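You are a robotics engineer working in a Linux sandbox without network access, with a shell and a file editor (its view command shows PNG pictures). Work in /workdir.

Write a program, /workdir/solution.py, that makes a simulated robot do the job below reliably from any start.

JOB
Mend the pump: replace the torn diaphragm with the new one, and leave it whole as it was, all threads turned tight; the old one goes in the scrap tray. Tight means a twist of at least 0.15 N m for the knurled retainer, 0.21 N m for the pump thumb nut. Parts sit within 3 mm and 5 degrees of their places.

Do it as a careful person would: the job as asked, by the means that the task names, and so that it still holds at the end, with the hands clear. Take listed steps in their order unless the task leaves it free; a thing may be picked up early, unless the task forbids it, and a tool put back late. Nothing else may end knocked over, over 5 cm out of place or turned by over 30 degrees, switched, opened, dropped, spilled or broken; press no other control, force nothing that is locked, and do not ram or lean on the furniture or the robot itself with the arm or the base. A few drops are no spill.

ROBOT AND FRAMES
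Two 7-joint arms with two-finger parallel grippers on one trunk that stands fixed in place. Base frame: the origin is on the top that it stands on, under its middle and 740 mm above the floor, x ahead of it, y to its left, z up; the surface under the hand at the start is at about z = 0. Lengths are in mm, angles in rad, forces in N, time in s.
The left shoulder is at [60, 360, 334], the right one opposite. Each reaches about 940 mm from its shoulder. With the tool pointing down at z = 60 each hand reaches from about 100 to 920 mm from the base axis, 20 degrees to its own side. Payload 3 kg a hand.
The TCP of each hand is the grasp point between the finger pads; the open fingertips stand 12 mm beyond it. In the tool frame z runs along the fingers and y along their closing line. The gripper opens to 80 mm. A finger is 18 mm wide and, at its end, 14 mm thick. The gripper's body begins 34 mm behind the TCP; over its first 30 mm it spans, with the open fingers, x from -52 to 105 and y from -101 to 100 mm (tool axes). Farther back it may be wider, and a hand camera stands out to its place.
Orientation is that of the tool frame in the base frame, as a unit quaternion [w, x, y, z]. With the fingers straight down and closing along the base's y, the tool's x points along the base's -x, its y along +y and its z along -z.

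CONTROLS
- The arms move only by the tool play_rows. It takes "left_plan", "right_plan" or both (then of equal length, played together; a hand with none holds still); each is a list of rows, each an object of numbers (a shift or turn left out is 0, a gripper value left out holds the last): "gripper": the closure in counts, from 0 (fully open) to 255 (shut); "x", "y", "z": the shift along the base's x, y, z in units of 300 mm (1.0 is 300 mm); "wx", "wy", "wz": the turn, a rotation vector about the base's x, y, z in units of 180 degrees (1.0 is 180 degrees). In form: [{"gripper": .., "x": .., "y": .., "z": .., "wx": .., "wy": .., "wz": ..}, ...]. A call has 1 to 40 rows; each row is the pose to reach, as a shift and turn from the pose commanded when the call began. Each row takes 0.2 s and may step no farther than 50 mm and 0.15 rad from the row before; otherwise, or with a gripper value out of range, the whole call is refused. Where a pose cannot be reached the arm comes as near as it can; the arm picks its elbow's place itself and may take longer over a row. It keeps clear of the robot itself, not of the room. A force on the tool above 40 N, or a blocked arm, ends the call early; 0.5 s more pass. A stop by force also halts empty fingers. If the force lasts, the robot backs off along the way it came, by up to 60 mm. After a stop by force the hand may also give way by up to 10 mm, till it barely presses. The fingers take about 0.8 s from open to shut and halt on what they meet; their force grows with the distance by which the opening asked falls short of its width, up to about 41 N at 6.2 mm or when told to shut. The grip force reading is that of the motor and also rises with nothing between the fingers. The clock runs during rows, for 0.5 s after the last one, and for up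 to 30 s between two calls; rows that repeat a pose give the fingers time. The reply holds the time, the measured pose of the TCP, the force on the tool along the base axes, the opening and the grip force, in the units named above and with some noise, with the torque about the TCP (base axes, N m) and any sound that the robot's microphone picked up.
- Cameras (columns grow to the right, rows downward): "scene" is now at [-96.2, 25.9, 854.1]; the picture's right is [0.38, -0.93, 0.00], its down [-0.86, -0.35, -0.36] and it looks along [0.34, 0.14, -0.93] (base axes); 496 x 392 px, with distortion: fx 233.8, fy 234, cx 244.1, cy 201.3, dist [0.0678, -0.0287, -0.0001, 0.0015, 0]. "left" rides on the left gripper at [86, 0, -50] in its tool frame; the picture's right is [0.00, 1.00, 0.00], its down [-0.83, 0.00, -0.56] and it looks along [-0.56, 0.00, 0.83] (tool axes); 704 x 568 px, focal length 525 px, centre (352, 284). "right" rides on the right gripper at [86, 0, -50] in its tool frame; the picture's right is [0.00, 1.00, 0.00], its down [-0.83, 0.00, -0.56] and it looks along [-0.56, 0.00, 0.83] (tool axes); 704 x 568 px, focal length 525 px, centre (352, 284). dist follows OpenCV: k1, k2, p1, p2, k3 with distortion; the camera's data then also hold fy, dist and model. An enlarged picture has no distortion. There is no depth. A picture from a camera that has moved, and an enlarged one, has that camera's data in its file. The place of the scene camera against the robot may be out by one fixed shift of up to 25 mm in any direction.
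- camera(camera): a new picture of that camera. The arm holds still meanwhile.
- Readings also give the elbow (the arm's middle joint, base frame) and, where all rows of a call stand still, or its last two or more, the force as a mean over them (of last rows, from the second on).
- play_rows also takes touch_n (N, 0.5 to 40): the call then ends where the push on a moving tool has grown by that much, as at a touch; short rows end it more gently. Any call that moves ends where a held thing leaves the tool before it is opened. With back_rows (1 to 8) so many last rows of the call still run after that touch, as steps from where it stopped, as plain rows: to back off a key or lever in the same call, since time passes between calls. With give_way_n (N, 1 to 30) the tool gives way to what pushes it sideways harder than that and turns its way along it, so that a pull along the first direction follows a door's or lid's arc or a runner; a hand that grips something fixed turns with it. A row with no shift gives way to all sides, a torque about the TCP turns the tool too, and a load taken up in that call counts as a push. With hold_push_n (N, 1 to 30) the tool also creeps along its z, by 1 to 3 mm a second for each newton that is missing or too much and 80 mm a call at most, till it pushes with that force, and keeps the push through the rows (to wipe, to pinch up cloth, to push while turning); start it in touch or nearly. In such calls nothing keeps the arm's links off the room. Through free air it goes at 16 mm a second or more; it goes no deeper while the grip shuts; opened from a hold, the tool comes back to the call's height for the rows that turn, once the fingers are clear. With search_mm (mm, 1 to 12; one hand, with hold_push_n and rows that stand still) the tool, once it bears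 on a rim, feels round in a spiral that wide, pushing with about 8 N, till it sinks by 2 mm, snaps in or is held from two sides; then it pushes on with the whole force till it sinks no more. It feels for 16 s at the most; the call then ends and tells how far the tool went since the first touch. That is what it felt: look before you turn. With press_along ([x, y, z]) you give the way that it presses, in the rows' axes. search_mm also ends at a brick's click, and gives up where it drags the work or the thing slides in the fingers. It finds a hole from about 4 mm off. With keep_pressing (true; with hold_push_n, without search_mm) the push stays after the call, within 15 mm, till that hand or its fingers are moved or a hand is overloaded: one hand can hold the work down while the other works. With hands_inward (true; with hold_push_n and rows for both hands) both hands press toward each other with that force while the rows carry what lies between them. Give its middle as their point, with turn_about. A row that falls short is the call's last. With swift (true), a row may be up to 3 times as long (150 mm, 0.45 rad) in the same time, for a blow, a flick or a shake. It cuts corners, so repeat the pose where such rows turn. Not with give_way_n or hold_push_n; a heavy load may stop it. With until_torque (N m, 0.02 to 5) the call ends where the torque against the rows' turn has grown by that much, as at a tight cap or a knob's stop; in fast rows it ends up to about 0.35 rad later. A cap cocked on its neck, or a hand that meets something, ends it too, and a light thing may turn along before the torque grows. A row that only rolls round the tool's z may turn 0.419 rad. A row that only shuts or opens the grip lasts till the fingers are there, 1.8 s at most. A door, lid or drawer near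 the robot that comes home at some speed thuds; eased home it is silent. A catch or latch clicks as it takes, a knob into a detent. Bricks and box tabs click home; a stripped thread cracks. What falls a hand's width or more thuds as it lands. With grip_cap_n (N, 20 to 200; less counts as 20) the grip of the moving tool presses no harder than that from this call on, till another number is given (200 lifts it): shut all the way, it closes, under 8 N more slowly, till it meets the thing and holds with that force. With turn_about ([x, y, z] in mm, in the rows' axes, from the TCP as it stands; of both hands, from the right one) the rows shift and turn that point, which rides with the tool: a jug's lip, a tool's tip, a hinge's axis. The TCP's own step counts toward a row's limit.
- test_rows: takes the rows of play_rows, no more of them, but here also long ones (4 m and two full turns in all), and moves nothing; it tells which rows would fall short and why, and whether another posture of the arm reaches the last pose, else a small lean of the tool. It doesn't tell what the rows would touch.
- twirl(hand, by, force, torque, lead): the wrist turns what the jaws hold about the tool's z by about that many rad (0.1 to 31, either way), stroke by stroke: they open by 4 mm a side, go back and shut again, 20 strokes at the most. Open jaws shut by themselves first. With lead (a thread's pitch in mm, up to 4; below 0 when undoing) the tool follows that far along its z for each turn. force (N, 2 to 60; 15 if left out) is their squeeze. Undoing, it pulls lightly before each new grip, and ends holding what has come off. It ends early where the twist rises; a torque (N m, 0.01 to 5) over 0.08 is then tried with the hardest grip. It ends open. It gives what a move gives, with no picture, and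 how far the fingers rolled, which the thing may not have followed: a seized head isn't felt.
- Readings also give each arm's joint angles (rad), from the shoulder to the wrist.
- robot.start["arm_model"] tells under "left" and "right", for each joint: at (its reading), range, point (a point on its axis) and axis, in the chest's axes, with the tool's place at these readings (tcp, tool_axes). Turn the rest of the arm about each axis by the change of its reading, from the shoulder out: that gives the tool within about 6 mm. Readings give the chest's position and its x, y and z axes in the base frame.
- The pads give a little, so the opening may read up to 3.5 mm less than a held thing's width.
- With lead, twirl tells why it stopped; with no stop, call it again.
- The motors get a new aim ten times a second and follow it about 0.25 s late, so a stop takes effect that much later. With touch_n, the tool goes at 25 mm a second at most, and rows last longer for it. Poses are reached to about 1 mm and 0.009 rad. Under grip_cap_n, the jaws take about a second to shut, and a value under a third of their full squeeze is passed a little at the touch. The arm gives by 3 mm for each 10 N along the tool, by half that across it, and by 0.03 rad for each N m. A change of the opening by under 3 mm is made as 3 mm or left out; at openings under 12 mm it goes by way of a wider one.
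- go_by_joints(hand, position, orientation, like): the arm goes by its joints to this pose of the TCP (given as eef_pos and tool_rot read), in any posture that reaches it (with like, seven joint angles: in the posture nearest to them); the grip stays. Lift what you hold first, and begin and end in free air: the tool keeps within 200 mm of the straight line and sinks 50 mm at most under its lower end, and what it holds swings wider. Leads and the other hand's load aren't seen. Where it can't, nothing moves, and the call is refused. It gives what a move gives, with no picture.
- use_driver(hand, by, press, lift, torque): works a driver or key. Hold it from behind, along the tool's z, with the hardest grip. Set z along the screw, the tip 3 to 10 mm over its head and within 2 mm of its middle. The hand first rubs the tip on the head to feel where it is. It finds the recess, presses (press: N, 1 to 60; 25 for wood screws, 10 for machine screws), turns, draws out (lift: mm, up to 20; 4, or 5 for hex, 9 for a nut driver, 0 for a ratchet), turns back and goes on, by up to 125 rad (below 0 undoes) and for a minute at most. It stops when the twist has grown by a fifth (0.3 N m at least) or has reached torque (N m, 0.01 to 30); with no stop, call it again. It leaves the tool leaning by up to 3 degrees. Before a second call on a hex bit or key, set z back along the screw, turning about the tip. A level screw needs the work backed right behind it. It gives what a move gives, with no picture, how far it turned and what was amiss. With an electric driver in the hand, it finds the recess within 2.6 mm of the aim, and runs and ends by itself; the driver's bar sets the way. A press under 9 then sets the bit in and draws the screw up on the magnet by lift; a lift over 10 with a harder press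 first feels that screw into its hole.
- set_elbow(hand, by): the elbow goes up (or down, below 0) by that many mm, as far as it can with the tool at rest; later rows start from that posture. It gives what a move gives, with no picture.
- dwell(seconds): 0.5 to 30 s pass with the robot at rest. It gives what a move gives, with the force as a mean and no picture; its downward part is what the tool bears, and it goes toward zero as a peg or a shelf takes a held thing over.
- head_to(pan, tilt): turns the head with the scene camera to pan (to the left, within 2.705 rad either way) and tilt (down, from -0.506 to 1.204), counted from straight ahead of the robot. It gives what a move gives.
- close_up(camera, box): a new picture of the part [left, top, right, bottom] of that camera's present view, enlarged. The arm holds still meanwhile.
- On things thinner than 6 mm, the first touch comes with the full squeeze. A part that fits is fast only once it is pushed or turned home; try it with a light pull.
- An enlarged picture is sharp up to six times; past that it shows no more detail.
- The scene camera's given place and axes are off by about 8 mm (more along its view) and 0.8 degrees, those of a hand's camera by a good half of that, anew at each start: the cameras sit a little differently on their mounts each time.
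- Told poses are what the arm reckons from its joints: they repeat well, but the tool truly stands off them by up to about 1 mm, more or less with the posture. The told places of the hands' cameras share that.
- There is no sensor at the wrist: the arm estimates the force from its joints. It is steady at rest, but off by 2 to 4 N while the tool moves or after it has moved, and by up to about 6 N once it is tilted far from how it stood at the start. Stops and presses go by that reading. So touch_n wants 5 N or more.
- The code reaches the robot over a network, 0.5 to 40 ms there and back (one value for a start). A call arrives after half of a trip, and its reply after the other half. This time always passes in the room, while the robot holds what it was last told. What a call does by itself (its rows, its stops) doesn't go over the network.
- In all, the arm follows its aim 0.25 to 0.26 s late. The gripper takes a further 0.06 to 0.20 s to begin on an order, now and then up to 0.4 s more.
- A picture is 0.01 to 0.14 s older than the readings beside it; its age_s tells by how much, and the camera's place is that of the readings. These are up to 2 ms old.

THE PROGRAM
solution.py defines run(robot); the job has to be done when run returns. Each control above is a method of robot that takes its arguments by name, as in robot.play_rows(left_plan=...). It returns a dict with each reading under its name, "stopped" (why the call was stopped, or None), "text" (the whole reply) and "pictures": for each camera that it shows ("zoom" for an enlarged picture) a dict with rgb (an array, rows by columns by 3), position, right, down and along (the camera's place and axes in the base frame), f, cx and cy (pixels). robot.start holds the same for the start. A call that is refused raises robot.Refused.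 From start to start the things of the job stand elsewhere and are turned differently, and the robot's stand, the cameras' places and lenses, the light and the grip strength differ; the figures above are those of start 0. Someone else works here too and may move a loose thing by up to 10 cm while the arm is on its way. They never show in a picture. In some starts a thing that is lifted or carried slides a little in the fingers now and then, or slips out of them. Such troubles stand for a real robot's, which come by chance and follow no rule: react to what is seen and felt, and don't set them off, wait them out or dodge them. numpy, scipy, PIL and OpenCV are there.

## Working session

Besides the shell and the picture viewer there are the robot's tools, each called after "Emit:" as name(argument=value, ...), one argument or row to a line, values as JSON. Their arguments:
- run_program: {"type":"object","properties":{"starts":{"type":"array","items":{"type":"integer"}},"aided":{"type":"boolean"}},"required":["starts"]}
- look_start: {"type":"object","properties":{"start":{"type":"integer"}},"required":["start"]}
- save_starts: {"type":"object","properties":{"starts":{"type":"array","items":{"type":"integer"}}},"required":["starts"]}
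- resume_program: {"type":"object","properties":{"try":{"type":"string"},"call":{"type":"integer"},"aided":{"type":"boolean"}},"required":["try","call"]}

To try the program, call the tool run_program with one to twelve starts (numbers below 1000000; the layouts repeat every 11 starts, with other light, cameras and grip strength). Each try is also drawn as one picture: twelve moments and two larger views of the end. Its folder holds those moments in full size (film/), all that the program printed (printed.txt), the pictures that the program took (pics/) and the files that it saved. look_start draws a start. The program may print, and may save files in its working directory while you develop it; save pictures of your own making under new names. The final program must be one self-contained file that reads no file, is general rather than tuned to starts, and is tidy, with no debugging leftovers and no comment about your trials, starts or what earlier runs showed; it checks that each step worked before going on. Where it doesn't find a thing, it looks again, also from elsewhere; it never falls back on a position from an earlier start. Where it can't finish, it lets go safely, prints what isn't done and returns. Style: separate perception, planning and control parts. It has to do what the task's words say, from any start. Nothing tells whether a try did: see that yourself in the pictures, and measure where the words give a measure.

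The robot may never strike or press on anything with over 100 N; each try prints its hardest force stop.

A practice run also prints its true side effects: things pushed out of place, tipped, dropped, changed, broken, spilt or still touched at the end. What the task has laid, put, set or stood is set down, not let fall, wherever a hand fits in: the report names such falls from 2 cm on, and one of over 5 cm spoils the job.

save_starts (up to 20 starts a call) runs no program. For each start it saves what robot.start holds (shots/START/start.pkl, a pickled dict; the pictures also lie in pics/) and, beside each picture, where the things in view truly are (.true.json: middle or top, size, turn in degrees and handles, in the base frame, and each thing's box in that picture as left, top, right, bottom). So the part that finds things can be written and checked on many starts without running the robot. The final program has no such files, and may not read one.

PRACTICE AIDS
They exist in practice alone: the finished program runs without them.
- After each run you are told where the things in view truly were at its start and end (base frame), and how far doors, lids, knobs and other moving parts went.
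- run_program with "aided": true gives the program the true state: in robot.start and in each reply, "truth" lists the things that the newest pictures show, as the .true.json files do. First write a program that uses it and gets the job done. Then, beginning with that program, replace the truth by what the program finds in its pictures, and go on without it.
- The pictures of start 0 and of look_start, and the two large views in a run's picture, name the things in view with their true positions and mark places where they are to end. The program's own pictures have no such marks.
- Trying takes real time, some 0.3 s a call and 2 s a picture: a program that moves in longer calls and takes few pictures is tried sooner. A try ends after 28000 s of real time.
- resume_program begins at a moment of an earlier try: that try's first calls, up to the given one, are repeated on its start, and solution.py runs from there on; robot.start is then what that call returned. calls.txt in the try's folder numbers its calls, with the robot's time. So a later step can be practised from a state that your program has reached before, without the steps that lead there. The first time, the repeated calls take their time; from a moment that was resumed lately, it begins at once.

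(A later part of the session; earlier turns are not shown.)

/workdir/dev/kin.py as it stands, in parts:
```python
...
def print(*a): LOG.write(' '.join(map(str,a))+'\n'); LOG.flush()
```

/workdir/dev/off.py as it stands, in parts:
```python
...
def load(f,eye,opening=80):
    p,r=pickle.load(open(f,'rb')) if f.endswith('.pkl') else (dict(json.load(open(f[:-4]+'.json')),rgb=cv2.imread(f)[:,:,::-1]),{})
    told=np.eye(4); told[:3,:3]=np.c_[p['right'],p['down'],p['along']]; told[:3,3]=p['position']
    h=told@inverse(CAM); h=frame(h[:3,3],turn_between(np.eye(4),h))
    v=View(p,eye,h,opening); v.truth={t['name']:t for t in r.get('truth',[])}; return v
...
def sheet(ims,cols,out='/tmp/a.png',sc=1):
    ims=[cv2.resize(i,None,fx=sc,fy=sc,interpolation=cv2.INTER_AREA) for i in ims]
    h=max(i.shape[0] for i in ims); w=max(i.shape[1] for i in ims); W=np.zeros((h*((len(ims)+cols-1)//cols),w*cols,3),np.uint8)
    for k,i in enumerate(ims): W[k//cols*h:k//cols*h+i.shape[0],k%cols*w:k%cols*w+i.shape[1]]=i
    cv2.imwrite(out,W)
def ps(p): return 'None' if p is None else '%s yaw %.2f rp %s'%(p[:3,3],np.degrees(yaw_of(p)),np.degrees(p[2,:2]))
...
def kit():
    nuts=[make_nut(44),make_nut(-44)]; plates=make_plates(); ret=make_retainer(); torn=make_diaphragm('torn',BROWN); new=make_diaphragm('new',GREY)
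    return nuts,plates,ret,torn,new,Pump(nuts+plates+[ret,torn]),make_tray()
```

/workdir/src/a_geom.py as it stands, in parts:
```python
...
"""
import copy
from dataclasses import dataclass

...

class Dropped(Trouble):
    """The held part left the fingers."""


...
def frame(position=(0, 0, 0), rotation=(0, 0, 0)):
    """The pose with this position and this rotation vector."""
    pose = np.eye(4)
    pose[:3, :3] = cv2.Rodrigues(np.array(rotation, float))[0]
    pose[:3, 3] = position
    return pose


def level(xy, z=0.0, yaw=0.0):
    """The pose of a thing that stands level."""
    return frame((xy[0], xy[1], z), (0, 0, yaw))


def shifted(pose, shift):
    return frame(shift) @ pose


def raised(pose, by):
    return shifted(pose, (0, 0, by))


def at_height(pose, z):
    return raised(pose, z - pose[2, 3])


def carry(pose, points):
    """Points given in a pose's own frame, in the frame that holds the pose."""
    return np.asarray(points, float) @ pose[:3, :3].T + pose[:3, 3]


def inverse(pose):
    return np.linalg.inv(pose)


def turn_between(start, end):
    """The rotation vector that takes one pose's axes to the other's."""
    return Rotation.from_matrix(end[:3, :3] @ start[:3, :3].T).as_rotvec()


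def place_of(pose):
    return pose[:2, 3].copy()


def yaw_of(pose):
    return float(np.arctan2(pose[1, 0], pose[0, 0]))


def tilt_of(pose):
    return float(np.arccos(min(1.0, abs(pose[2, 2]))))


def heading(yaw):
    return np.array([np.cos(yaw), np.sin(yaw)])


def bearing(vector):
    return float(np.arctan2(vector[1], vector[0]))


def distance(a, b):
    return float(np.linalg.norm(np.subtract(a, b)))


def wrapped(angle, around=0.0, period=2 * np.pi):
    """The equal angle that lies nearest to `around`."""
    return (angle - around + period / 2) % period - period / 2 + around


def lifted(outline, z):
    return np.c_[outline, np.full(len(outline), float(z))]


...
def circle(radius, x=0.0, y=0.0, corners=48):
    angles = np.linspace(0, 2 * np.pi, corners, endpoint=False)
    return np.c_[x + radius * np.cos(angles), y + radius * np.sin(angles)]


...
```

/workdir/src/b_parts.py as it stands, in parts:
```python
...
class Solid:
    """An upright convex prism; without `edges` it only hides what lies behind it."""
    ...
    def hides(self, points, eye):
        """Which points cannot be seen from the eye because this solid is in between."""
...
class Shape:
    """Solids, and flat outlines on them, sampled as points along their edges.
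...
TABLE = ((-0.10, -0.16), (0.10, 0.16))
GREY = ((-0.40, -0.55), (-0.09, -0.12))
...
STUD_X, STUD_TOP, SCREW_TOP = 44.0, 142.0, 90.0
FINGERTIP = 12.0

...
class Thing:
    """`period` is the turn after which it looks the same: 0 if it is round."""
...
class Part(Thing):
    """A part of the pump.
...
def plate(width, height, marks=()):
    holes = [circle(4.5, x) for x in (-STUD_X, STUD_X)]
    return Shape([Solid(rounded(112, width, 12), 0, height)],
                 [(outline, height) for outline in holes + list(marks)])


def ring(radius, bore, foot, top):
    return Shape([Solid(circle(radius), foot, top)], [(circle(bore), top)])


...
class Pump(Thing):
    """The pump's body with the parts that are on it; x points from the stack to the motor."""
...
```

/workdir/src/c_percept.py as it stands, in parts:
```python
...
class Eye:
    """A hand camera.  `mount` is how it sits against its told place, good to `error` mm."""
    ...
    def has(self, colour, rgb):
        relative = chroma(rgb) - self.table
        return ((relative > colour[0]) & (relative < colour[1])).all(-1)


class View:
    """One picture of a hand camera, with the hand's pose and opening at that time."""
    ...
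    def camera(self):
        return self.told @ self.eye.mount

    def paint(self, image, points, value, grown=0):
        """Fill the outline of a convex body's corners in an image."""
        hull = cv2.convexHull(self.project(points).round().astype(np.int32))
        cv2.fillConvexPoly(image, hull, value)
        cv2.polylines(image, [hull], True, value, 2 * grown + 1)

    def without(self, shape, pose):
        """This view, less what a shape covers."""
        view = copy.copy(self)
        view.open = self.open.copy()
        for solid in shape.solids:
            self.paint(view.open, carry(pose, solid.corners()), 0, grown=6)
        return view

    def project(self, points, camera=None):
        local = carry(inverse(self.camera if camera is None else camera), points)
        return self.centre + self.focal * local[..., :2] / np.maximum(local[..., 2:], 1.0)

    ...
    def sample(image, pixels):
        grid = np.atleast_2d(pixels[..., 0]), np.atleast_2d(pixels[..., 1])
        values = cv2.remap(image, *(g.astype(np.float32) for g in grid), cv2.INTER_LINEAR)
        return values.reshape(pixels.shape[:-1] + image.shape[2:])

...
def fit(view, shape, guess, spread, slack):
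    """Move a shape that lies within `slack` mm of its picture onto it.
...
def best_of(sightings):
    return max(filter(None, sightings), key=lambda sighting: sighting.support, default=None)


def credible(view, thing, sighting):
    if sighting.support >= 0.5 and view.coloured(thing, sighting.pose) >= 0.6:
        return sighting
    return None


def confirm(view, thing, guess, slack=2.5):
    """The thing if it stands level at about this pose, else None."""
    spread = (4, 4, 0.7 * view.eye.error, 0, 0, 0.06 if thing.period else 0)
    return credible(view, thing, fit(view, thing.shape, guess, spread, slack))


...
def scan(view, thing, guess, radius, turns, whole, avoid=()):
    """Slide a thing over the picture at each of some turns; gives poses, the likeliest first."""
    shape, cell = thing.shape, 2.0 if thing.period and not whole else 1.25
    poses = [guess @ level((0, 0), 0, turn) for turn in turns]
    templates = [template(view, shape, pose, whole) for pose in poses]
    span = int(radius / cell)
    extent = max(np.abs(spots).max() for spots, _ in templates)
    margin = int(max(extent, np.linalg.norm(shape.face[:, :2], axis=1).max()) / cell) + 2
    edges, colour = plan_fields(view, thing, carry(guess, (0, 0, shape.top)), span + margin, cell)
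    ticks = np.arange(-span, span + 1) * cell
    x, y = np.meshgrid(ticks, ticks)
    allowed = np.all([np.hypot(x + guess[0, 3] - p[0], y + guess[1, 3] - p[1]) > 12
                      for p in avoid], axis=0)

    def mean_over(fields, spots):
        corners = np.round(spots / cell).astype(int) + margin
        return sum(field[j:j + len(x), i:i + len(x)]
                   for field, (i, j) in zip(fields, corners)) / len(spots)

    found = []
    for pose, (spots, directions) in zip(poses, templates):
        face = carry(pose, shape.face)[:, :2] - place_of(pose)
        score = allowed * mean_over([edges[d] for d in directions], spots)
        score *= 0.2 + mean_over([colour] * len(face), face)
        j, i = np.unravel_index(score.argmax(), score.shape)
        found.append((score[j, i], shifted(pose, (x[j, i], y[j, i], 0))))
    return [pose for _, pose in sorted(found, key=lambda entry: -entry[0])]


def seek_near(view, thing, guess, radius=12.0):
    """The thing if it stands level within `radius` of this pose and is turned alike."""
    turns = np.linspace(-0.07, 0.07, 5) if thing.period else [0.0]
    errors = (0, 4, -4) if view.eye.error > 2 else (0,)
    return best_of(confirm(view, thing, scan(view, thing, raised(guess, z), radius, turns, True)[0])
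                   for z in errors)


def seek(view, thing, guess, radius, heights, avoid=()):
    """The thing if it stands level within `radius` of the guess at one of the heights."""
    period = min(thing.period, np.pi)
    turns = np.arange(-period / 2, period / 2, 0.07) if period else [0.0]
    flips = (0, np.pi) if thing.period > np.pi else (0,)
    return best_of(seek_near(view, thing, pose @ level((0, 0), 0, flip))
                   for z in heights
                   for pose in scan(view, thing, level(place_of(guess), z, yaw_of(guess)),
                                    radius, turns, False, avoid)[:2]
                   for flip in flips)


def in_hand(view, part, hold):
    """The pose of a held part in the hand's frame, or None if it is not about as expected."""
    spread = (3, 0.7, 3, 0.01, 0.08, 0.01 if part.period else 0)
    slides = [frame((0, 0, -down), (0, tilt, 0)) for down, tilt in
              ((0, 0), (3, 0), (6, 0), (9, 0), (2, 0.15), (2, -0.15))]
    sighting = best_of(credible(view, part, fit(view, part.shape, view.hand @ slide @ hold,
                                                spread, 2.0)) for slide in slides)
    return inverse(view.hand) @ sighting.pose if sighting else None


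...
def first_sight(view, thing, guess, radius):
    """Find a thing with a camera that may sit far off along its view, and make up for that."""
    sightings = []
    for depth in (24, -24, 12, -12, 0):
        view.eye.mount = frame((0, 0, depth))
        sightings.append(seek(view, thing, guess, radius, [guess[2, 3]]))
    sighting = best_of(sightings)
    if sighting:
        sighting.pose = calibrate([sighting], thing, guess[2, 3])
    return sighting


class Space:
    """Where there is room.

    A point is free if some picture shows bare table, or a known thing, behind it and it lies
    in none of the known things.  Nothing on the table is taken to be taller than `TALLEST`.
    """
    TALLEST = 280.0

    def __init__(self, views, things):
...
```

```bash
cd /workdir && python3 - <<'EOF'
s=open('src/a_geom.py').read()
s=s.replace('''class Dropped(Trouble):
    """The held part left the fingers."""
''','''class Lost(Exception):
    """A thing was looked for everywhere and not found."""
''')
s=s.replace('''def yaw_of(pose):
    return float(np.arctan2(pose[1, 0], pose[0, 0]))
''','''def yaw_of(pose):
    return float(np.arctan2(pose[1, 0] - pose[0, 1], pose[0, 0] + pose[1, 1]))


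def lean_of(pose):
    """The rotation vector, in a pose's own axes, that is left once its yaw is taken out."""
    return turn_between(np.eye(4), level((0, 0), 0, -yaw_of(pose)) @ pose)
''')
s=s.replace('''def at_height(pose, z):''','''def turned(pose, by):
    return pose @ level((0, 0), 0, by)


def at_height(pose, z):''')
open('src/a_geom.py','w').write(s)

s=open('src/c_percept.py').read()
s=s.replace("poses = [guess @ level((0, 0), 0, turn) for turn in turns]","poses = [turned(guess, turn) for turn in turns]")
s=s.replace("seek_near(view, thing, pose @ level((0, 0), 0, flip))","seek_near(view, thing, turned(pose, flip))")
s=s.replace('''    if sighting.support >= 0.5 and''','''    if sighting.support >= 0.45 and''')
s=s.replace('''    return best_of(confirm(view, thing, scan(view, thing, raised(guess, z), radius, turns, True)[0])
                   for z in errors)
''','''    starts = [scan(view, thing, raised(guess, z), radius, turns, True)[0] for z in errors]
    sighting = best_of(confirm(view, thing, start) for start in [guess] + starts)
    if sighting:
        ray = carry(sighting.pose, (0, 0, thing.shape.top)) - view.camera[:3, 3]
        sighting.pose = shifted(sighting.pose, ray * (guess[2, 3] - sighting.pose[2, 3]) / ray[2])
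    return sighting
''')
s=s.replace('''def seek(view, thing, guess, radius, heights, avoid=()):
    """The thing if it stands level within `radius` of the guess at one of the heights."""''','''def seek(view, thing, guess, radius, avoid=()):
    """The thing if it stands level within `radius` of the guess and not at a place to avoid."""''')
s=s.replace('''                   for z in heights
                   for pose in scan(view, thing, level(place_of(guess), z, yaw_of(guess)),
                                    radius, turns, False, avoid)[:2]
''','''                   for pose in scan(view, thing, guess, radius, turns, False, avoid)[:2]
''')
s=s.replace("seek(view, thing, guess, radius, [guess[2, 3]])","seek(view, thing, guess, radius)")
s=s.replace('''def in_hand(view, part, hold):
    """The pose of a held part in the hand's frame, or None if it is not about as expected."""
    spread = (3, 0.7, 3, 0.01, 0.08, 0.01 if part.period else 0)
    slides = [frame((0, 0, -down), (0, tilt, 0)) for down, tilt in
              ((0, 0), (3, 0), (6, 0), (9, 0), (2, 0.15), (2, -0.15))]
    sighting = best_of(credible(view, part, fit(view, part.shape, view.hand @ slide @ hold,
                                                spread, 2.0)) for slide in slides)
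''','''def in_hand(view, plate, hold):
    """The pose of a held plate in the hand's frame, or None if it is not about as expected."""
    spread = (1.5, 0.7, 3, 0.01, 0.05, 0.01)
    sighting = best_of(credible(view, plate, fit(view, plate.shape, view.hand @ raised(hold, -slide),
                                                 spread, 2.0)) for slide in (0, 3, 6, 9))
''')
i=s.index('class Space:')
s=s[:i]+'''class Floor:
    """Where the table is bare, apart from some known things, which are given as (shape, pose).

    Whatever else stands on it, or is hidden, counts as `TALLEST` high.
    """
    TALLEST, CELL, CORNER = 280.0, 2.5, np.array([-100.0, -600.0])

    def __init__(self, views, known):
        cells = np.dstack(np.meshgrid(np.arange(400), np.arange(480))) * self.CELL + self.CORNER
        ground = np.dstack([cells, np.zeros(cells.shape[:2])])
        bare = np.max([view.sample(self._bare(view, known), view.project(ground))
                       for view in views], axis=0)
        bare = cv2.morphologyEx(bare, cv2.MORPH_OPEN, np.ones((5, 5)))
        inside, outside = (cv2.distanceTransform(m, cv2.DIST_L2, 5) for m in (bare, 1 - bare))
        self.map = self.CELL * (inside - outside)

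    @staticmethod
    def _bare(view, known):
        bare = view.eye.has(TABLE, cv2.GaussianBlur(view.rgb, (0, 0), 1.5)).astype(np.uint8)
        for shape, pose in known:
            for solid in shape.solids:
                view.paint(bare, carry(pose, solid.corners()), 1, grown=12)
        return cv2.morphologyEx(bare, cv2.MORPH_CLOSE, np.ones((7, 7))) & view.open

    def gaps(self, points):
        """How far each point is from everything unknown."""
        beside = View.sample(self.map, (points[..., :2] - self.CORNER) / self.CELL)
        return np.maximum(beside, points[..., 2] - self.TALLEST)


'''
s=s.replace('''    def without(self, shape, pose):
        """This view, less what a shape covers."""
        view = copy.copy(self)
        view.open = self.open.copy()
        for solid in shape.solids:
            self.paint(view.open, carry(pose, solid.corners()), 0, grown=6)
        return view
''','''    def cover(self, shape, pose):
        """Leave out what a shape hides."""
        for solid in shape.solids:
            self.paint(self.open, carry(pose, solid.corners()), 0, grown=6)
''')
open('src/c_percept.py','w').write(s)
s=open('src/a_geom.py').read().replace('import copy\n','')
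open('src/a_geom.py','w').write(s)
EOF
cat > src/d_plan.py <<'EOF'
# --------------------------------------------------------------------------------------------
# Planning
# --------------------------------------------------------------------------------------------

BASES = {"left": np.array([60.0, 360.0]), "right": np.array([60.0, -360.0])}
TRAVEL = 185.0      # a hand at this height, and what it holds, passes over the pump
OVERHEAD = 335.0    # and at this one over everything
PLAY = 14.0         # how much wider than a part the fingers open
ROBOT_ZONE = 170.0  # behind this x stand only the arms and the mast, which the robot itself avoids


def hand_points(opening):
    """Points on the underside of a hand: fingers, body, box and camera."""
    fingers = [(x, side * (opening / 2 + y), z) for x in (-9, 9) for side in (1, -1)
               for y, z in ((0, -FINGERTIP), (14, -FINGERTIP), (20, 10))]
    body = [(x, y, 34) for x in (-22, 22) for y in np.linspace(-101, 101, 9)]
    return np.array(fingers + body + [(x, y, 45) for x in (-52, 70, 105) for y in (-25, 25)], float)


def carry_all(poses, points):
    poses = np.asarray(poses)
    return np.einsum("nij,mj->nmi", poses[:, :3, :3], points) + poses[:, None, :3, 3]


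def shortfall(have, want):
    return np.maximum(0.0, np.subtract(want, have)) ** 2


def crowding(floor, things, points):
    """For each set of points, a cost for coming near unknown ground or the things."""
    unknown = np.where(points[..., 0] > ROBOT_ZONE, floor.gaps(points), np.inf)
    return shortfall(unknown.min(-1), 20) + sum(
        4 * shortfall(thing.shape.gaps(carry(inverse(thing.pose), points)).min(-1), 9)
        for thing in things)


def hovering(grip):
    """The pose from which the camera looks straight at what is then gripped."""
    return grip @ frame((0, 0, 80))


def looking_down(place, height=490.0, yaw=np.pi):
    """The hand's pose that has its camera look straight down on a place."""
    return level(place, height, yaw) @ frame(rotation=(0, -0.595, 0)) @ frame((-86, 0, -50))


def wheeled(pose, turn, run):
    """Where the pump stands after a turn about its tail and a run along its length."""
    return turned(pose @ frame(Pump.TAIL), turn) @ frame((run, 0, 0) - Pump.TAIL)


def wheeling_path(pose, moves, turn_step=0.05, run_step=10.0):
    """The pump's poses along some moves, each of them a turn or a run."""
    path = [pose]
    for turn, run in moves:
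        count = int(np.ceil(max(abs(turn) / turn_step, abs(run) / run_step)))
        path += [wheeled(path[-1], turn * k / count, run * k / count) for k in range(1, count + 1)]
    return path


def plan_way_out(floor, tray, home):
    """Moves that bring the pump to where the right hand has room to turn on its nuts."""
    outline = Shape([Solid(Pump.BASE, 0, 6)]).points[::8]
    swing = lifted(circle(108, corners=24), TRAVEL)

    def cost_of_place(turn, run):
        pose = wheeled(home, turn, run)
        nuts = carry(pose, [(STUD_X, 0, 0), (-STUD_X, 0, 0)])
        return (shortfall(np.linalg.norm(nuts[:, :2] - BASES["left"], axis=1).min(), 252)
                + shortfall(np.linalg.norm(nuts, axis=1).min(), 238)
                + 1e4 * shortfall(-abs(wrapped(yaw_of(pose) + 1.4)), -0.45)
                + 0.1 * crowding(floor, [], (nuts[:, None] + swing).reshape(-1, 3))
                + 10 * abs(turn) + 0.1 * run + 30 * bool(turn or run))

    def cost_of_way(turn, run):
        path = wheeling_path(home, [(turn, 0), (0, run)], 0.15, 25.0)
        hands = carry_all(path, carry(Pump.MOTOR_GRIP, hand_points(80)))
        return np.max(crowding(floor, [tray], carry_all(path, outline)) + crowding(floor, [tray], hands))

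    places = sorted((cost_of_place(turn, run), turn, run)
                    for turn in 0.05 * np.arange(-30, 31) for run in range(0, 300, 6))
    _, turn, run = min(places[:60], key=lambda place: place[0] + cost_of_way(*place[1:]))
    return [move for move in ((turn, 0), (0, run)) if any(move)]


def plan_way_back(pose, home):
    """Moves that bring the pump to its home: aim it, run it, turn it straight."""
    way = carry(inverse(pose), carry(home, Pump.TAIL))[:2] - Pump.TAIL[:2]
    aim = wrapped(bearing(way), period=np.pi) if np.linalg.norm(way) > 1.5 else 0.0
    if abs(aim) > 0.3 and np.linalg.norm(way) < 30:
        return [(0, 35.0)] + plan_way_back(wheeled(pose, 0, 35.0), home)
    return [(aim, 0), (0, way @ heading(aim)), (wrapped(yaw_of(home) - yaw_of(pose) - aim), 0)]


def plan_spots(floor, things, parts):
    """Give each part, in the order in which they are laid down, a spot on the table."""
    spots = np.array([level((x, y), 0, yaw) for x in range(280, 700, 8) for y in range(-230, 0, 10)
                      for yaw in (-1.57, -1.87, -1.27)
                      if 345 < distance((x, y), BASES["right"]) < 700])
    liking = 0.5 * spots[:, 0, 3] + 20 * np.abs(spots[:, 0, 0])
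    things = list(things)
    for part in parts:
        hand = hand_points(part.width + PLAY) + (0, 0, max(part.grip, FINGERTIP))
        body = np.vstack([solid.corners()[::max(1, len(solid.outline) // 12)]
                          for solid in part.shape.solids] + [part.shape.points[::12]])
        cost = liking + crowding(floor, things, carry_all(spots, np.vstack([hand, body])))
        part.spot = spots[cost.argmin()]
        things.append(Thing(part.name, part.shape, part.colour, part.period, part.spot))


def rank_poses(floor, things, base, poses, opening, liking):
    """The order in which to try a hand's poses: those with room first, none too near its base."""
    poses = np.array(poses)
    wrists = carry_all(poses, np.array([(0.0, 0.0, 210.0)]))[:, 0, :2]
    cramped = shortfall(np.linalg.norm(wrists - base, axis=1), 310)
    return np.argsort(liking + cramped + crowding(floor, things, carry_all(poses, hand_points(opening))))


def plan_grips(floor, things, base, part):
    """The hand's poses, in the frame of a part that lies about, in which to grip it."""
    turns = (np.arange(0, 2 * np.pi, part.period) if part.period
             else wrapped(np.arange(0, 2 * np.pi, np.pi / 8)))
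    choices = [(turn, lean) for turn in turns for lean in (0, -0.15, 0.15, -0.3, 0.3, -0.45)]
    lowest = FINGERTIP + 0.6 - part.pose[2, 3]
    grips = [level((0, 0), max(part.grip, lowest + 5 * abs(lean)), turn) @ frame(rotation=(0, lean, 0))
             for turn, lean in choices]
    liking = [(200 if part.period else 20) * abs(turn) + 500 * abs(lean) + 100 * bool(lean)
              for turn, lean in choices]
    order = rank_poses(floor, things, base, [part.pose @ grip for grip in grips],
                       part.width + PLAY, liking)
    return [grips[index] for index in order]


def plan_layings(floor, things, base, part, pose, hold):
    """The hand's poses that lay a held part at a pose; a round one may be turned."""
    turns = np.zeros(1) if part.period else wrapped(np.arange(0, 2 * np.pi, np.pi / 8))
    poses = [turned(pose, turn) @ inverse(hold) for turn in turns]
    order = rank_poses(floor, things, base, poses, part.width + PLAY, 20 * np.abs(turns))
    return [poses[index] for index in order]


def plan_scrapping(floor, things, base, tray, hold):
    """The hand's poses that lay a held diaphragm in the tray, leaning where the arm needs it."""
    outward = bearing(place_of(tray.pose) - base)
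    place = place_of(tray.pose) + 12 * heading(outward)
    choices = [(turn, lean) for turn in np.linspace(-1.6, 1.6, 9) for lean in (0, 0.12, 0.24, 0.36)]
    poses = []
    for turn, lean in choices:
        pose = level(place, 0, outward + np.pi + turn) @ frame(rotation=(0, -lean, 0))
        fingers, body = np.split(carry(pose, hand_points(60))[:, 2], [12])
        rim = carry(pose @ hold, lifted(circle(26), 0))[:, 2]
        poses.append(raised(pose, max(TRAY_FLOOR - min(fingers.min(), rim.min()),
                                      tray.shape.top + 3 - body.min())))
    liking = [20 * abs(turn) + 300 * lean for turn, lean in choices]
    return [poses[index] for index in rank_poses(floor, things, base, poses, 60, liking)]


def plan_routes(floor, path_through, start, goal):
    """Ways for a hand from one pose to another, as lists of poses, the best first."""
    if distance(place_of(start), place_of(goal)) < 15 and start[2, 3] > goal[2, 3] - 15 \
            and np.linalg.norm(turn_between(start, goal)) < 0.2:
        return [[goal]]
    up, over = (at_height(pose, max(pose[2, 3], TRAVEL)) for pose in (start, goal))
    high_up, high_over = (at_height(pose, max(pose[2, 3], OVERHEAD)) for pose in (start, goal))
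    corners = [level((x, y), TRAVEL, yaw) for x in (240, 290) for y in (-140, -90, -40, 40)
               for yaw in (yaw_of(start), yaw_of(goal))]
    ways = [[], [high_up], [high_over], [high_up, high_over]]
    ways += [[corner] for corner in corners]
    ways += [[corner, at_height(corner, OVERHEAD)] for corner in corners if goal[2, 3] > 300]
    ways += [[at_height(corner, OVERHEAD), corner] for corner in corners if start[2, 3] > 300]
    hand = hand_points(80)

    def cost(way):
        path = np.array(path_through([up] + way + [over], 30.0, 0.3))
        path = path[path[:, 2, 3] > TRAVEL - 1]
        length = np.linalg.norm(np.diff(path[:, :3, 3], axis=0), axis=1).sum()
        return length + 2 * crowding(floor, [], carry_all(path, hand)).max()

    return [[up] + way + [over, goal] for way in sorted(ways, key=cost)]


EOF
sed -i 's/^FINGERTIP = 12.0/TRAY_FLOOR, SPARE_HEIGHT = 4.0, 20.0\nFINGERTIP = 12.0/' src/b_parts.py
cat > /tmp/t15.py <<'EOF'
exec(open('/workdir/dev/off.py').read())
W=pickle.load(open('dev/worlds.pkl','rb')); ims=[]
def px(p): return np.c_[(500-p[:,1])/2,(750-p[:,0])/2].astype(np.int32)
for k in range(11):
    nuts,plates,ret,torn,new,pump,tray=kit(); eye=Eye(); eye.mount,eye.table,pump.pose,tray.pose,d,T=W[k]; eye.error=3
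    A,B=(load(d+'/%s.pkl'%n,eye) for n in('surveyA','surveyB')); fl=Floor([A,B],[(t.shape,t.pose) for t in(pump,tray)])
    X,Y=np.meshgrid(np.arange(750,-50,-2.),np.arange(500,-400,-2.),indexing='ij')
    g=fl.gaps(np.dstack([X,Y,X*0])); im=np.dstack([np.clip(g+60,0,120)*(g>0)]*3).astype(np.uint8); im[g<=0]=(0,0,120)
    def show(shape,pose,c):
        for s in shape.solids: cv2.polylines(im,[px(carry(pose,lifted(s.outline,0)))],True,c)
    t=time.time(); mv=plan_way_out(fl,tray,pump.pose); t1=time.time()-t; show(Shape([Solid(Pump.BASE,0,6)]),pump.pose,(255,100,0)); home=pump.pose
    pump.pose=wheeling_path(pump.pose,mv)[-1]; show(pump.shape,pump.pose,(255,255,0)); show(tray.shape,tray.pose,(0,0,255))
    stand=Part('s',ring(48,4,0,25),GREY,0,width=28,grip=15)
    order=[stand,nuts[1],plates[0],plates[2],plates[3],ret]
    t=time.time(); plan_spots(fl,[pump,tray],order); t2=time.time()-t
    n=carry(pump.pose,[(44,0,0),(-44,0,0)])[:,:2]
    print(k,np.round(mv,2).tolist(),ps(pump.pose)[:40],'left %.0f mast %.0f'%(np.linalg.norm(n-BASES['left'],axis=1).min(),np.linalg.norm(n,axis=1).min()),'%.1f %.1f s'%(t1,t2),np.round(plan_way_back(pump.pose,home),2).tolist())
    out=[]
    for p in order:
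        show(p.shape,p.spot,(0,255,0)); h=carry(p.spot,hand_points(p.width+PLAY)+(0,0,p.grip)); out.append('(%d,%d,%d) %.0f'%(*place_of(p.spot),np.degrees(yaw_of(p.spot)),fl.gaps(h).min()))
        for q in px(h[:12]): cv2.circle(im,tuple(q.tolist()),1,(0,255,255),-1)
    print('    ',out); ims.append(im)
sheet(ims,4)
EOF
python3 /tmp/t15.py
```

```text
0 [[0.7, 0.0], [0.0, 60.0]] [231.7 133.3   0. ] yaw -90.89 rp [0. 0. left 251 mast 248 0.3 7.7 s [[0.0, 0.0], [0.0, -60.0], [-0.7, 0.0]]
     ['(288,-100,-89) 38', '(392,-110,-89) 25', '(400,-90,-107) 23', '(488,-110,-89) 28', '(560,-40,-89) 4', '(544,-170,-72) 15']
1 [[0.35, 0.0], [0.0, 108.0]] [213.79 106.76   0.  ] yaw -56.05 rp [0. left 252 mast 237 0.3 7.6 s [[0.0, 0.0], [0.0, -108.0], [-0.35, 0.0]]
     ['(312,-120,-89) 68', '(376,-60,-89) 24', '(416,-160,-89) 28', '(480,-80,-89) 33', '(528,-170,-107) 19', '(408,-80,-72) 25']
2 [[0.1, 0.0], [0.0, 162.0]] [260.01  11.25   0.  ] yaw -54.81 rp [0. left 358 mast 239 0.3 7.3 s [[0.0, 0.0], [0.0, -162.0], [-0.1, 0.0]]
     ['(384,-160,-89) 28', '(464,-90,-89) 41', '(464,-90,-89) 41', '(528,-170,-89) 20', '(552,-50,-89) 14', '(480,-170,-89) 20']
3 [[-0.25, 0.0], [0.0, 72.0]] [212.16 107.73   0.  ] yaw -61.58 rp [0. left 251 mast 241 0.3 7.4 s [[0.0, 0.0], [0.0, -72.0], [0.25, 0.0]]
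     ['(288,-100,-89) 61', '(344,-160,-72) 22', '(400,-110,-89) 53', '(488,-160,-89) 25', '(544,-90,-89) 20', '(472,-80,-89) 16']
4 [[1.35, 0.0], [0.0, 60.0]] [242.12 130.29   0.  ] yaw -73.13 rp [0. left 253 mast 270 0.3 7.4 s [[0.0, 0.0], [0.0, -60.0], [-1.35, 0.0]]
     ['(312,-90,-89) 33', '(344,-160,-89) 25', '(416,-130,-89) 40', '(504,-160,-89) 28', '(504,-120,-89) 30', '(376,-160,-89) 25']
5 [[0.55, 0.0], [0.0, 108.0]] [240.32 113.87   0.  ] yaw -74.31 rp [0. left 264 mast 262 0.3 7.6 s [[0.0, 0.0], [0.0, -108.0], [-0.55, 0.0]]
     ['(288,-100,-89) 38', '(376,-60,-89) 63', '(424,-110,-89) 28', '(488,-30,-89) 37', '(536,-120,-107) 19', '(416,-20,-89) 23']
6 [[-0.15, 0.0], [0.0, 90.0]] [218.47 107.29   0.  ] yaw -60.28 rp [0. left 254 mast 245 0.3 7.4 s [[0.0, 0.0], [0.0, -90.0], [0.15, 0.0]]
     ['(288,-100,-89) 57', '(344,-160,-72) 25', '(400,-110,-89) 33', '(488,-160,-89) 29', '(544,-90,-89) 20', '(552,-170,-89) 12']
7 [[0.5, 0.0], [0.0, 96.0]] [219.09 110.69   0.  ] yaw -69.63 rp [0. left 253 mast 244 0.3 6.9 s [[0.0, 0.0], [0.0, -96.0], [-0.5, 0.0]]
     ['(288,-90,-89) 46', '(344,-160,-89) 25', '(416,-130,-89) 23', '(504,-160,-89) 28', '(512,-160,-89) 28', '(376,-130,-107) 36']
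8 [] [227.3 123.1   0. ] yaw -82.81 rp [0. 0. left 252 mast 246 0.2 7.0 s [[0.0, 0.0], [0.0, 0.0], [0.0, 0.0]]
     ['(280,-90,-89) 63', '(344,-160,-89) 28', '(384,-50,-89) 22', '(424,-170,-89) 19', '(488,-90,-89) 33', '(496,-170,-89) 20']
9 [[0.3, 0.0], [0.0, 12.0]] [227.67 138.11   0.  ] yaw -102.32 rp [0 left 252 mast 238 0.3 7.1 s [[-0.0, 0.0], [0.0, -12.0], [-0.3, 0.0]]
     ['(288,-100,-89) 64', '(280,-30,-72) 35', '(368,-170,-89) 20', '(448,-100,-89) 28', '(520,-170,-89) 22', '(344,-40,-107) 21']
10 [[0.1, 0.0], [0.0, 204.0]] [220.79 123.41   0.  ] yaw -88.85 rp [0. left 250 mast 235 0.3 7.2 s [[0.0, 0.0], [0.0, -204.0], [-0.1, 0.0]]
     ['(288,-100,-89) 59', '(352,-170,-89) 20', '(392,-60,-89) 23', '(440,-170,-89) 18', '(488,-80,-72) 33', '(376,-140,-89) 48']
```

View /tmp/a.png

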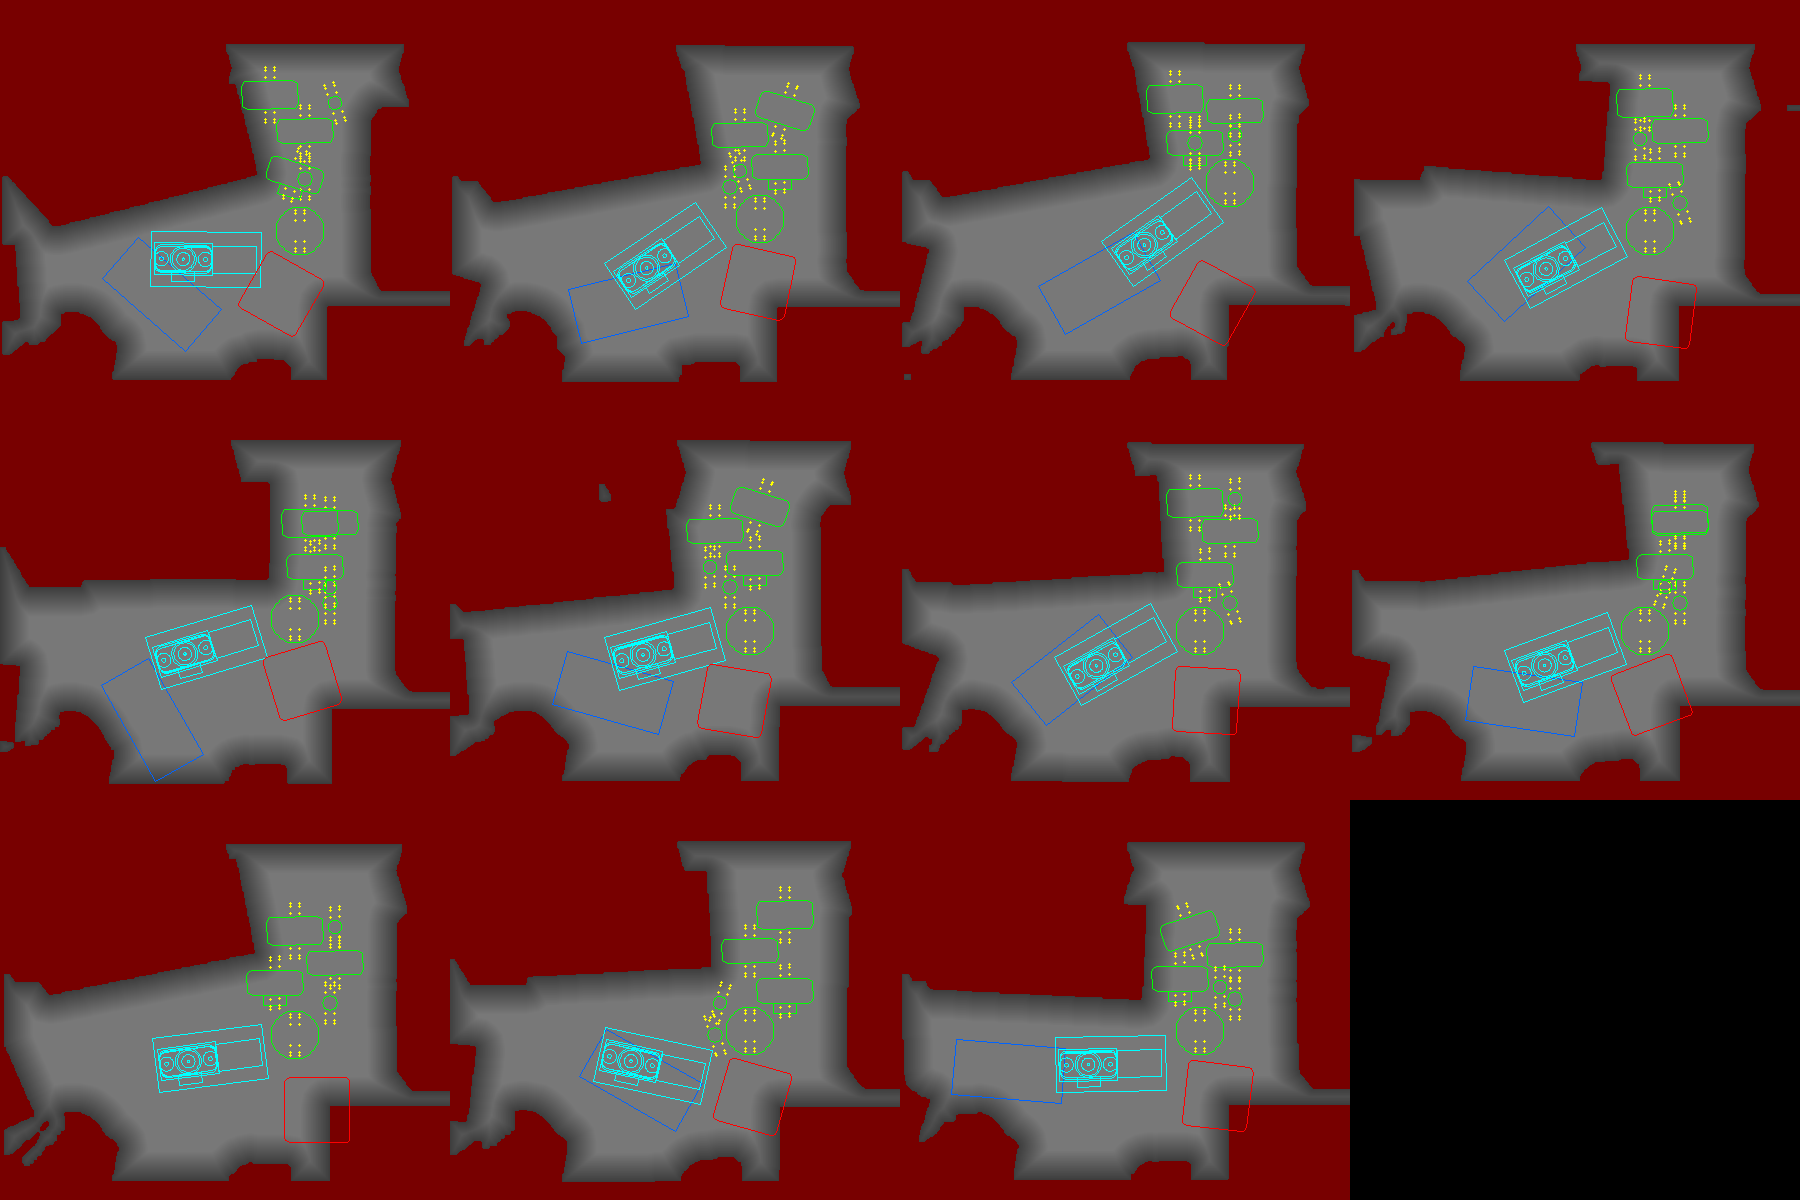

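```bash
cd /workdir && python3 - <<'EOF'
s=open('src/d_plan.py').read()
s=s.replace('''    unknown = np.where(points[..., 0] > ROBOT_ZONE, floor.gaps(points), np.inf)
    return shortfall(unknown.min(-1), 20) + sum(
        4 * shortfall(thing.shape.gaps(carry(inverse(thing.pose), points)).min(-1), 9)
        for thing in things)
''','''    cost = shortfall(np.where(points[..., 0] > ROBOT_ZONE, floor.gaps(points), np.inf).min(-1), 20)
    for thing in things:
        gap = thing.shape.gaps(carry(inverse(thing.pose), points)).min(-1)
        cost = cost + 4 * shortfall(gap, 10) + 200 * shortfall(gap, 4)
    return cost
''')
s=s.replace('''1e4 * shortfall(-abs(wrapped(yaw_of(pose) + 1.4)), -0.45)''','''1e4 * shortfall(-abs(wrapped(yaw_of(pose) + 1.35)), -0.5)''')
s=s.replace('''    _, turn, run = min(places[:60], key=lambda place: place[0] + cost_of_way(*place[1:]))
    return [move for move in ((turn, 0), (0, run)) if any(move)]
''','''    least, moves = np.inf, []
    for cost, turn, run in places:
        if cost >= least:
            break
        cost += cost_of_way(turn, run)
        if cost < least:
            least, moves = cost, [move for move in ((turn, 0), (0, run)) if any(move)]
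    return moves
''')
s=s.replace('''        body = np.vstack([solid.corners()[::max(1, len(solid.outline) // 12)]
                          for solid in part.shape.solids] + [part.shape.points[::12]])
        cost = liking + crowding(floor, things, carry_all(spots, np.vstack([hand, body])))
''','''        body = np.vstack([part.shape.points[::10], part.shape.face[::2] * (0.7, 0.3, 0)])
        cost = liking + crowding(floor, things, carry_all(spots, np.vstack([hand, body * (1, 1, 0)])))
''')
open('src/d_plan.py','w').write(s)
EOF
python3 /tmp/t15.py
```

```text
0 [[0.85, 0.0], [0.0, 48.0]] [248.79 146.3    0.  ] yaw -82.30 rp [0. left 250 mast 275 0.4 6.3 s [[0.0, 0.0], [0.0, -48.0], [-0.85, 0.0]]
     ['(288,-100,-89) 38', '(392,-110,-89) 25', '(456,-80,-89) 20', '(544,-110,-89) 20', '(368,-30,-89) -5', '(544,-190,-72) 1']
1 [[0.35, 0.0], [0.0, 108.0]] [213.79 106.76   0.  ] yaw -56.05 rp [0. left 252 mast 237 0.2 6.3 s [[0.0, 0.0], [0.0, -108.0], [-0.35, 0.0]]
     ['(312,-120,-89) 68', '(384,-60,-89) 17', '(416,-160,-89) 28', '(480,-80,-89) 33', '(536,-170,-107) 21', '(544,-60,-89) 15']
2 [[0.15, 0.0], [0.0, 138.0]] [254.32  36.92   0.  ] yaw -51.94 rp [0. left 333 mast 238 0.2 6.1 s [[0.0, 0.0], [0.0, -138.0], [-0.15, 0.0]]
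     ['(352,-160,-89) 28', '(432,-100,-72) 45', '(472,-170,-89) 20', '(528,-60,-89) 21', '(552,-180,-89) 12', '(456,-60,-89) 11']
3 [[-0.25, 0.0], [0.0, 72.0]] [212.16 107.73   0.  ] yaw -61.58 rp [0. left 251 mast 241 0.2 6.1 s [[0.0, 0.0], [0.0, -72.0], [0.25, 0.0]]
     ['(288,-100,-89) 61', '(344,-160,-72) 22', '(400,-120,-89) 63', '(488,-160,-89) 25', '(552,-90,-89) 12', '(472,-80,-89) 16']
4 [[1.35, 0.0], [0.0, 54.0]] [240.38 136.03   0.  ] yaw -73.13 rp [0. left 247 mast 270 0.4 6.2 s [[0.0, 0.0], [0.0, -54.0], [-1.35, 0.0]]
     ['(312,-90,-89) 33', '(344,-160,-89) 25', '(416,-130,-89) 40', '(504,-160,-89) 28', '(576,-90,-89) -7', '(344,-160,-89) 25']
5 [[0.55, 0.0], [0.0, 84.0]] [233.82 136.98   0.  ] yaw -74.31 rp [0. left 243 mast 263 0.4 6.1 s [[0.0, 0.0], [0.0, -84.0], [-0.55, 0.0]]
     ['(280,-90,-89) 48', '(352,-20,-72) 23', '(392,-110,-89) 28', '(440,-20,-72) 21', '(512,-110,-89) 27', '(520,-30,-89) 25']
6 [[-0.15, 0.0], [0.0, 90.0]] [218.47 107.29   0.  ] yaw -60.28 rp [0. left 254 mast 245 0.2 6.1 s [[0.0, 0.0], [0.0, -90.0], [0.15, 0.0]]
     ['(288,-100,-89) 57', '(344,-160,-72) 25', '(400,-120,-89) 43', '(488,-160,-89) 29', '(552,-90,-89) 12', '(552,-170,-89) 12']
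7 [[0.5, 0.0], [0.0, 96.0]] [219.09 110.69   0.  ] yaw -69.63 rp [0. left 253 mast 244 0.2 6.3 s [[0.0, 0.0], [0.0, -96.0], [-0.5, 0.0]]
     ['(296,-100,-89) 42', '(344,-160,-72) 23', '(408,-130,-89) 23', '(496,-160,-89) 28', '(568,-100,-107) -6', '(560,-180,-89) 4']
8 [] [227.3 123.1   0. ] yaw -82.81 rp [0. 0. left 252 mast 246 0.2 6.5 s [[0.0, 0.0], [0.0, 0.0], [0.0, 0.0]]
     ['(280,-90,-89) 63', '(344,-160,-89) 28', '(384,-50,-89) 22', '(424,-170,-89) 19', '(488,-90,-89) 33', '(496,-170,-89) 20']
9 [[0.3, 0.0], [0.0, 12.0]] [227.67 138.11   0.  ] yaw -102.32 rp [0 left 252 mast 238 0.2 6.9 s [[-0.0, 0.0], [0.0, -12.0], [-0.3, 0.0]]
     ['(288,-100,-89) 64', '(296,-20,-72) 19', '(368,-170,-89) 20', '(448,-100,-89) 28', '(528,-170,-89) 22', '(352,-50,-107) 25']
10 [[0.1, 0.0], [0.0, 204.0]] [220.79 123.41   0.  ] yaw -88.85 rp [0. left 250 mast 235 0.2 6.8 s [[0.0, 0.0], [0.0, -204.0], [-0.1, 0.0]]
     ['(288,-100,-89) 59', '(352,-170,-89) 20', '(392,-60,-89) 23', '(448,-160,-89) 28', '(512,-80,-89) 38', '(376,-140,-107) 47']
```

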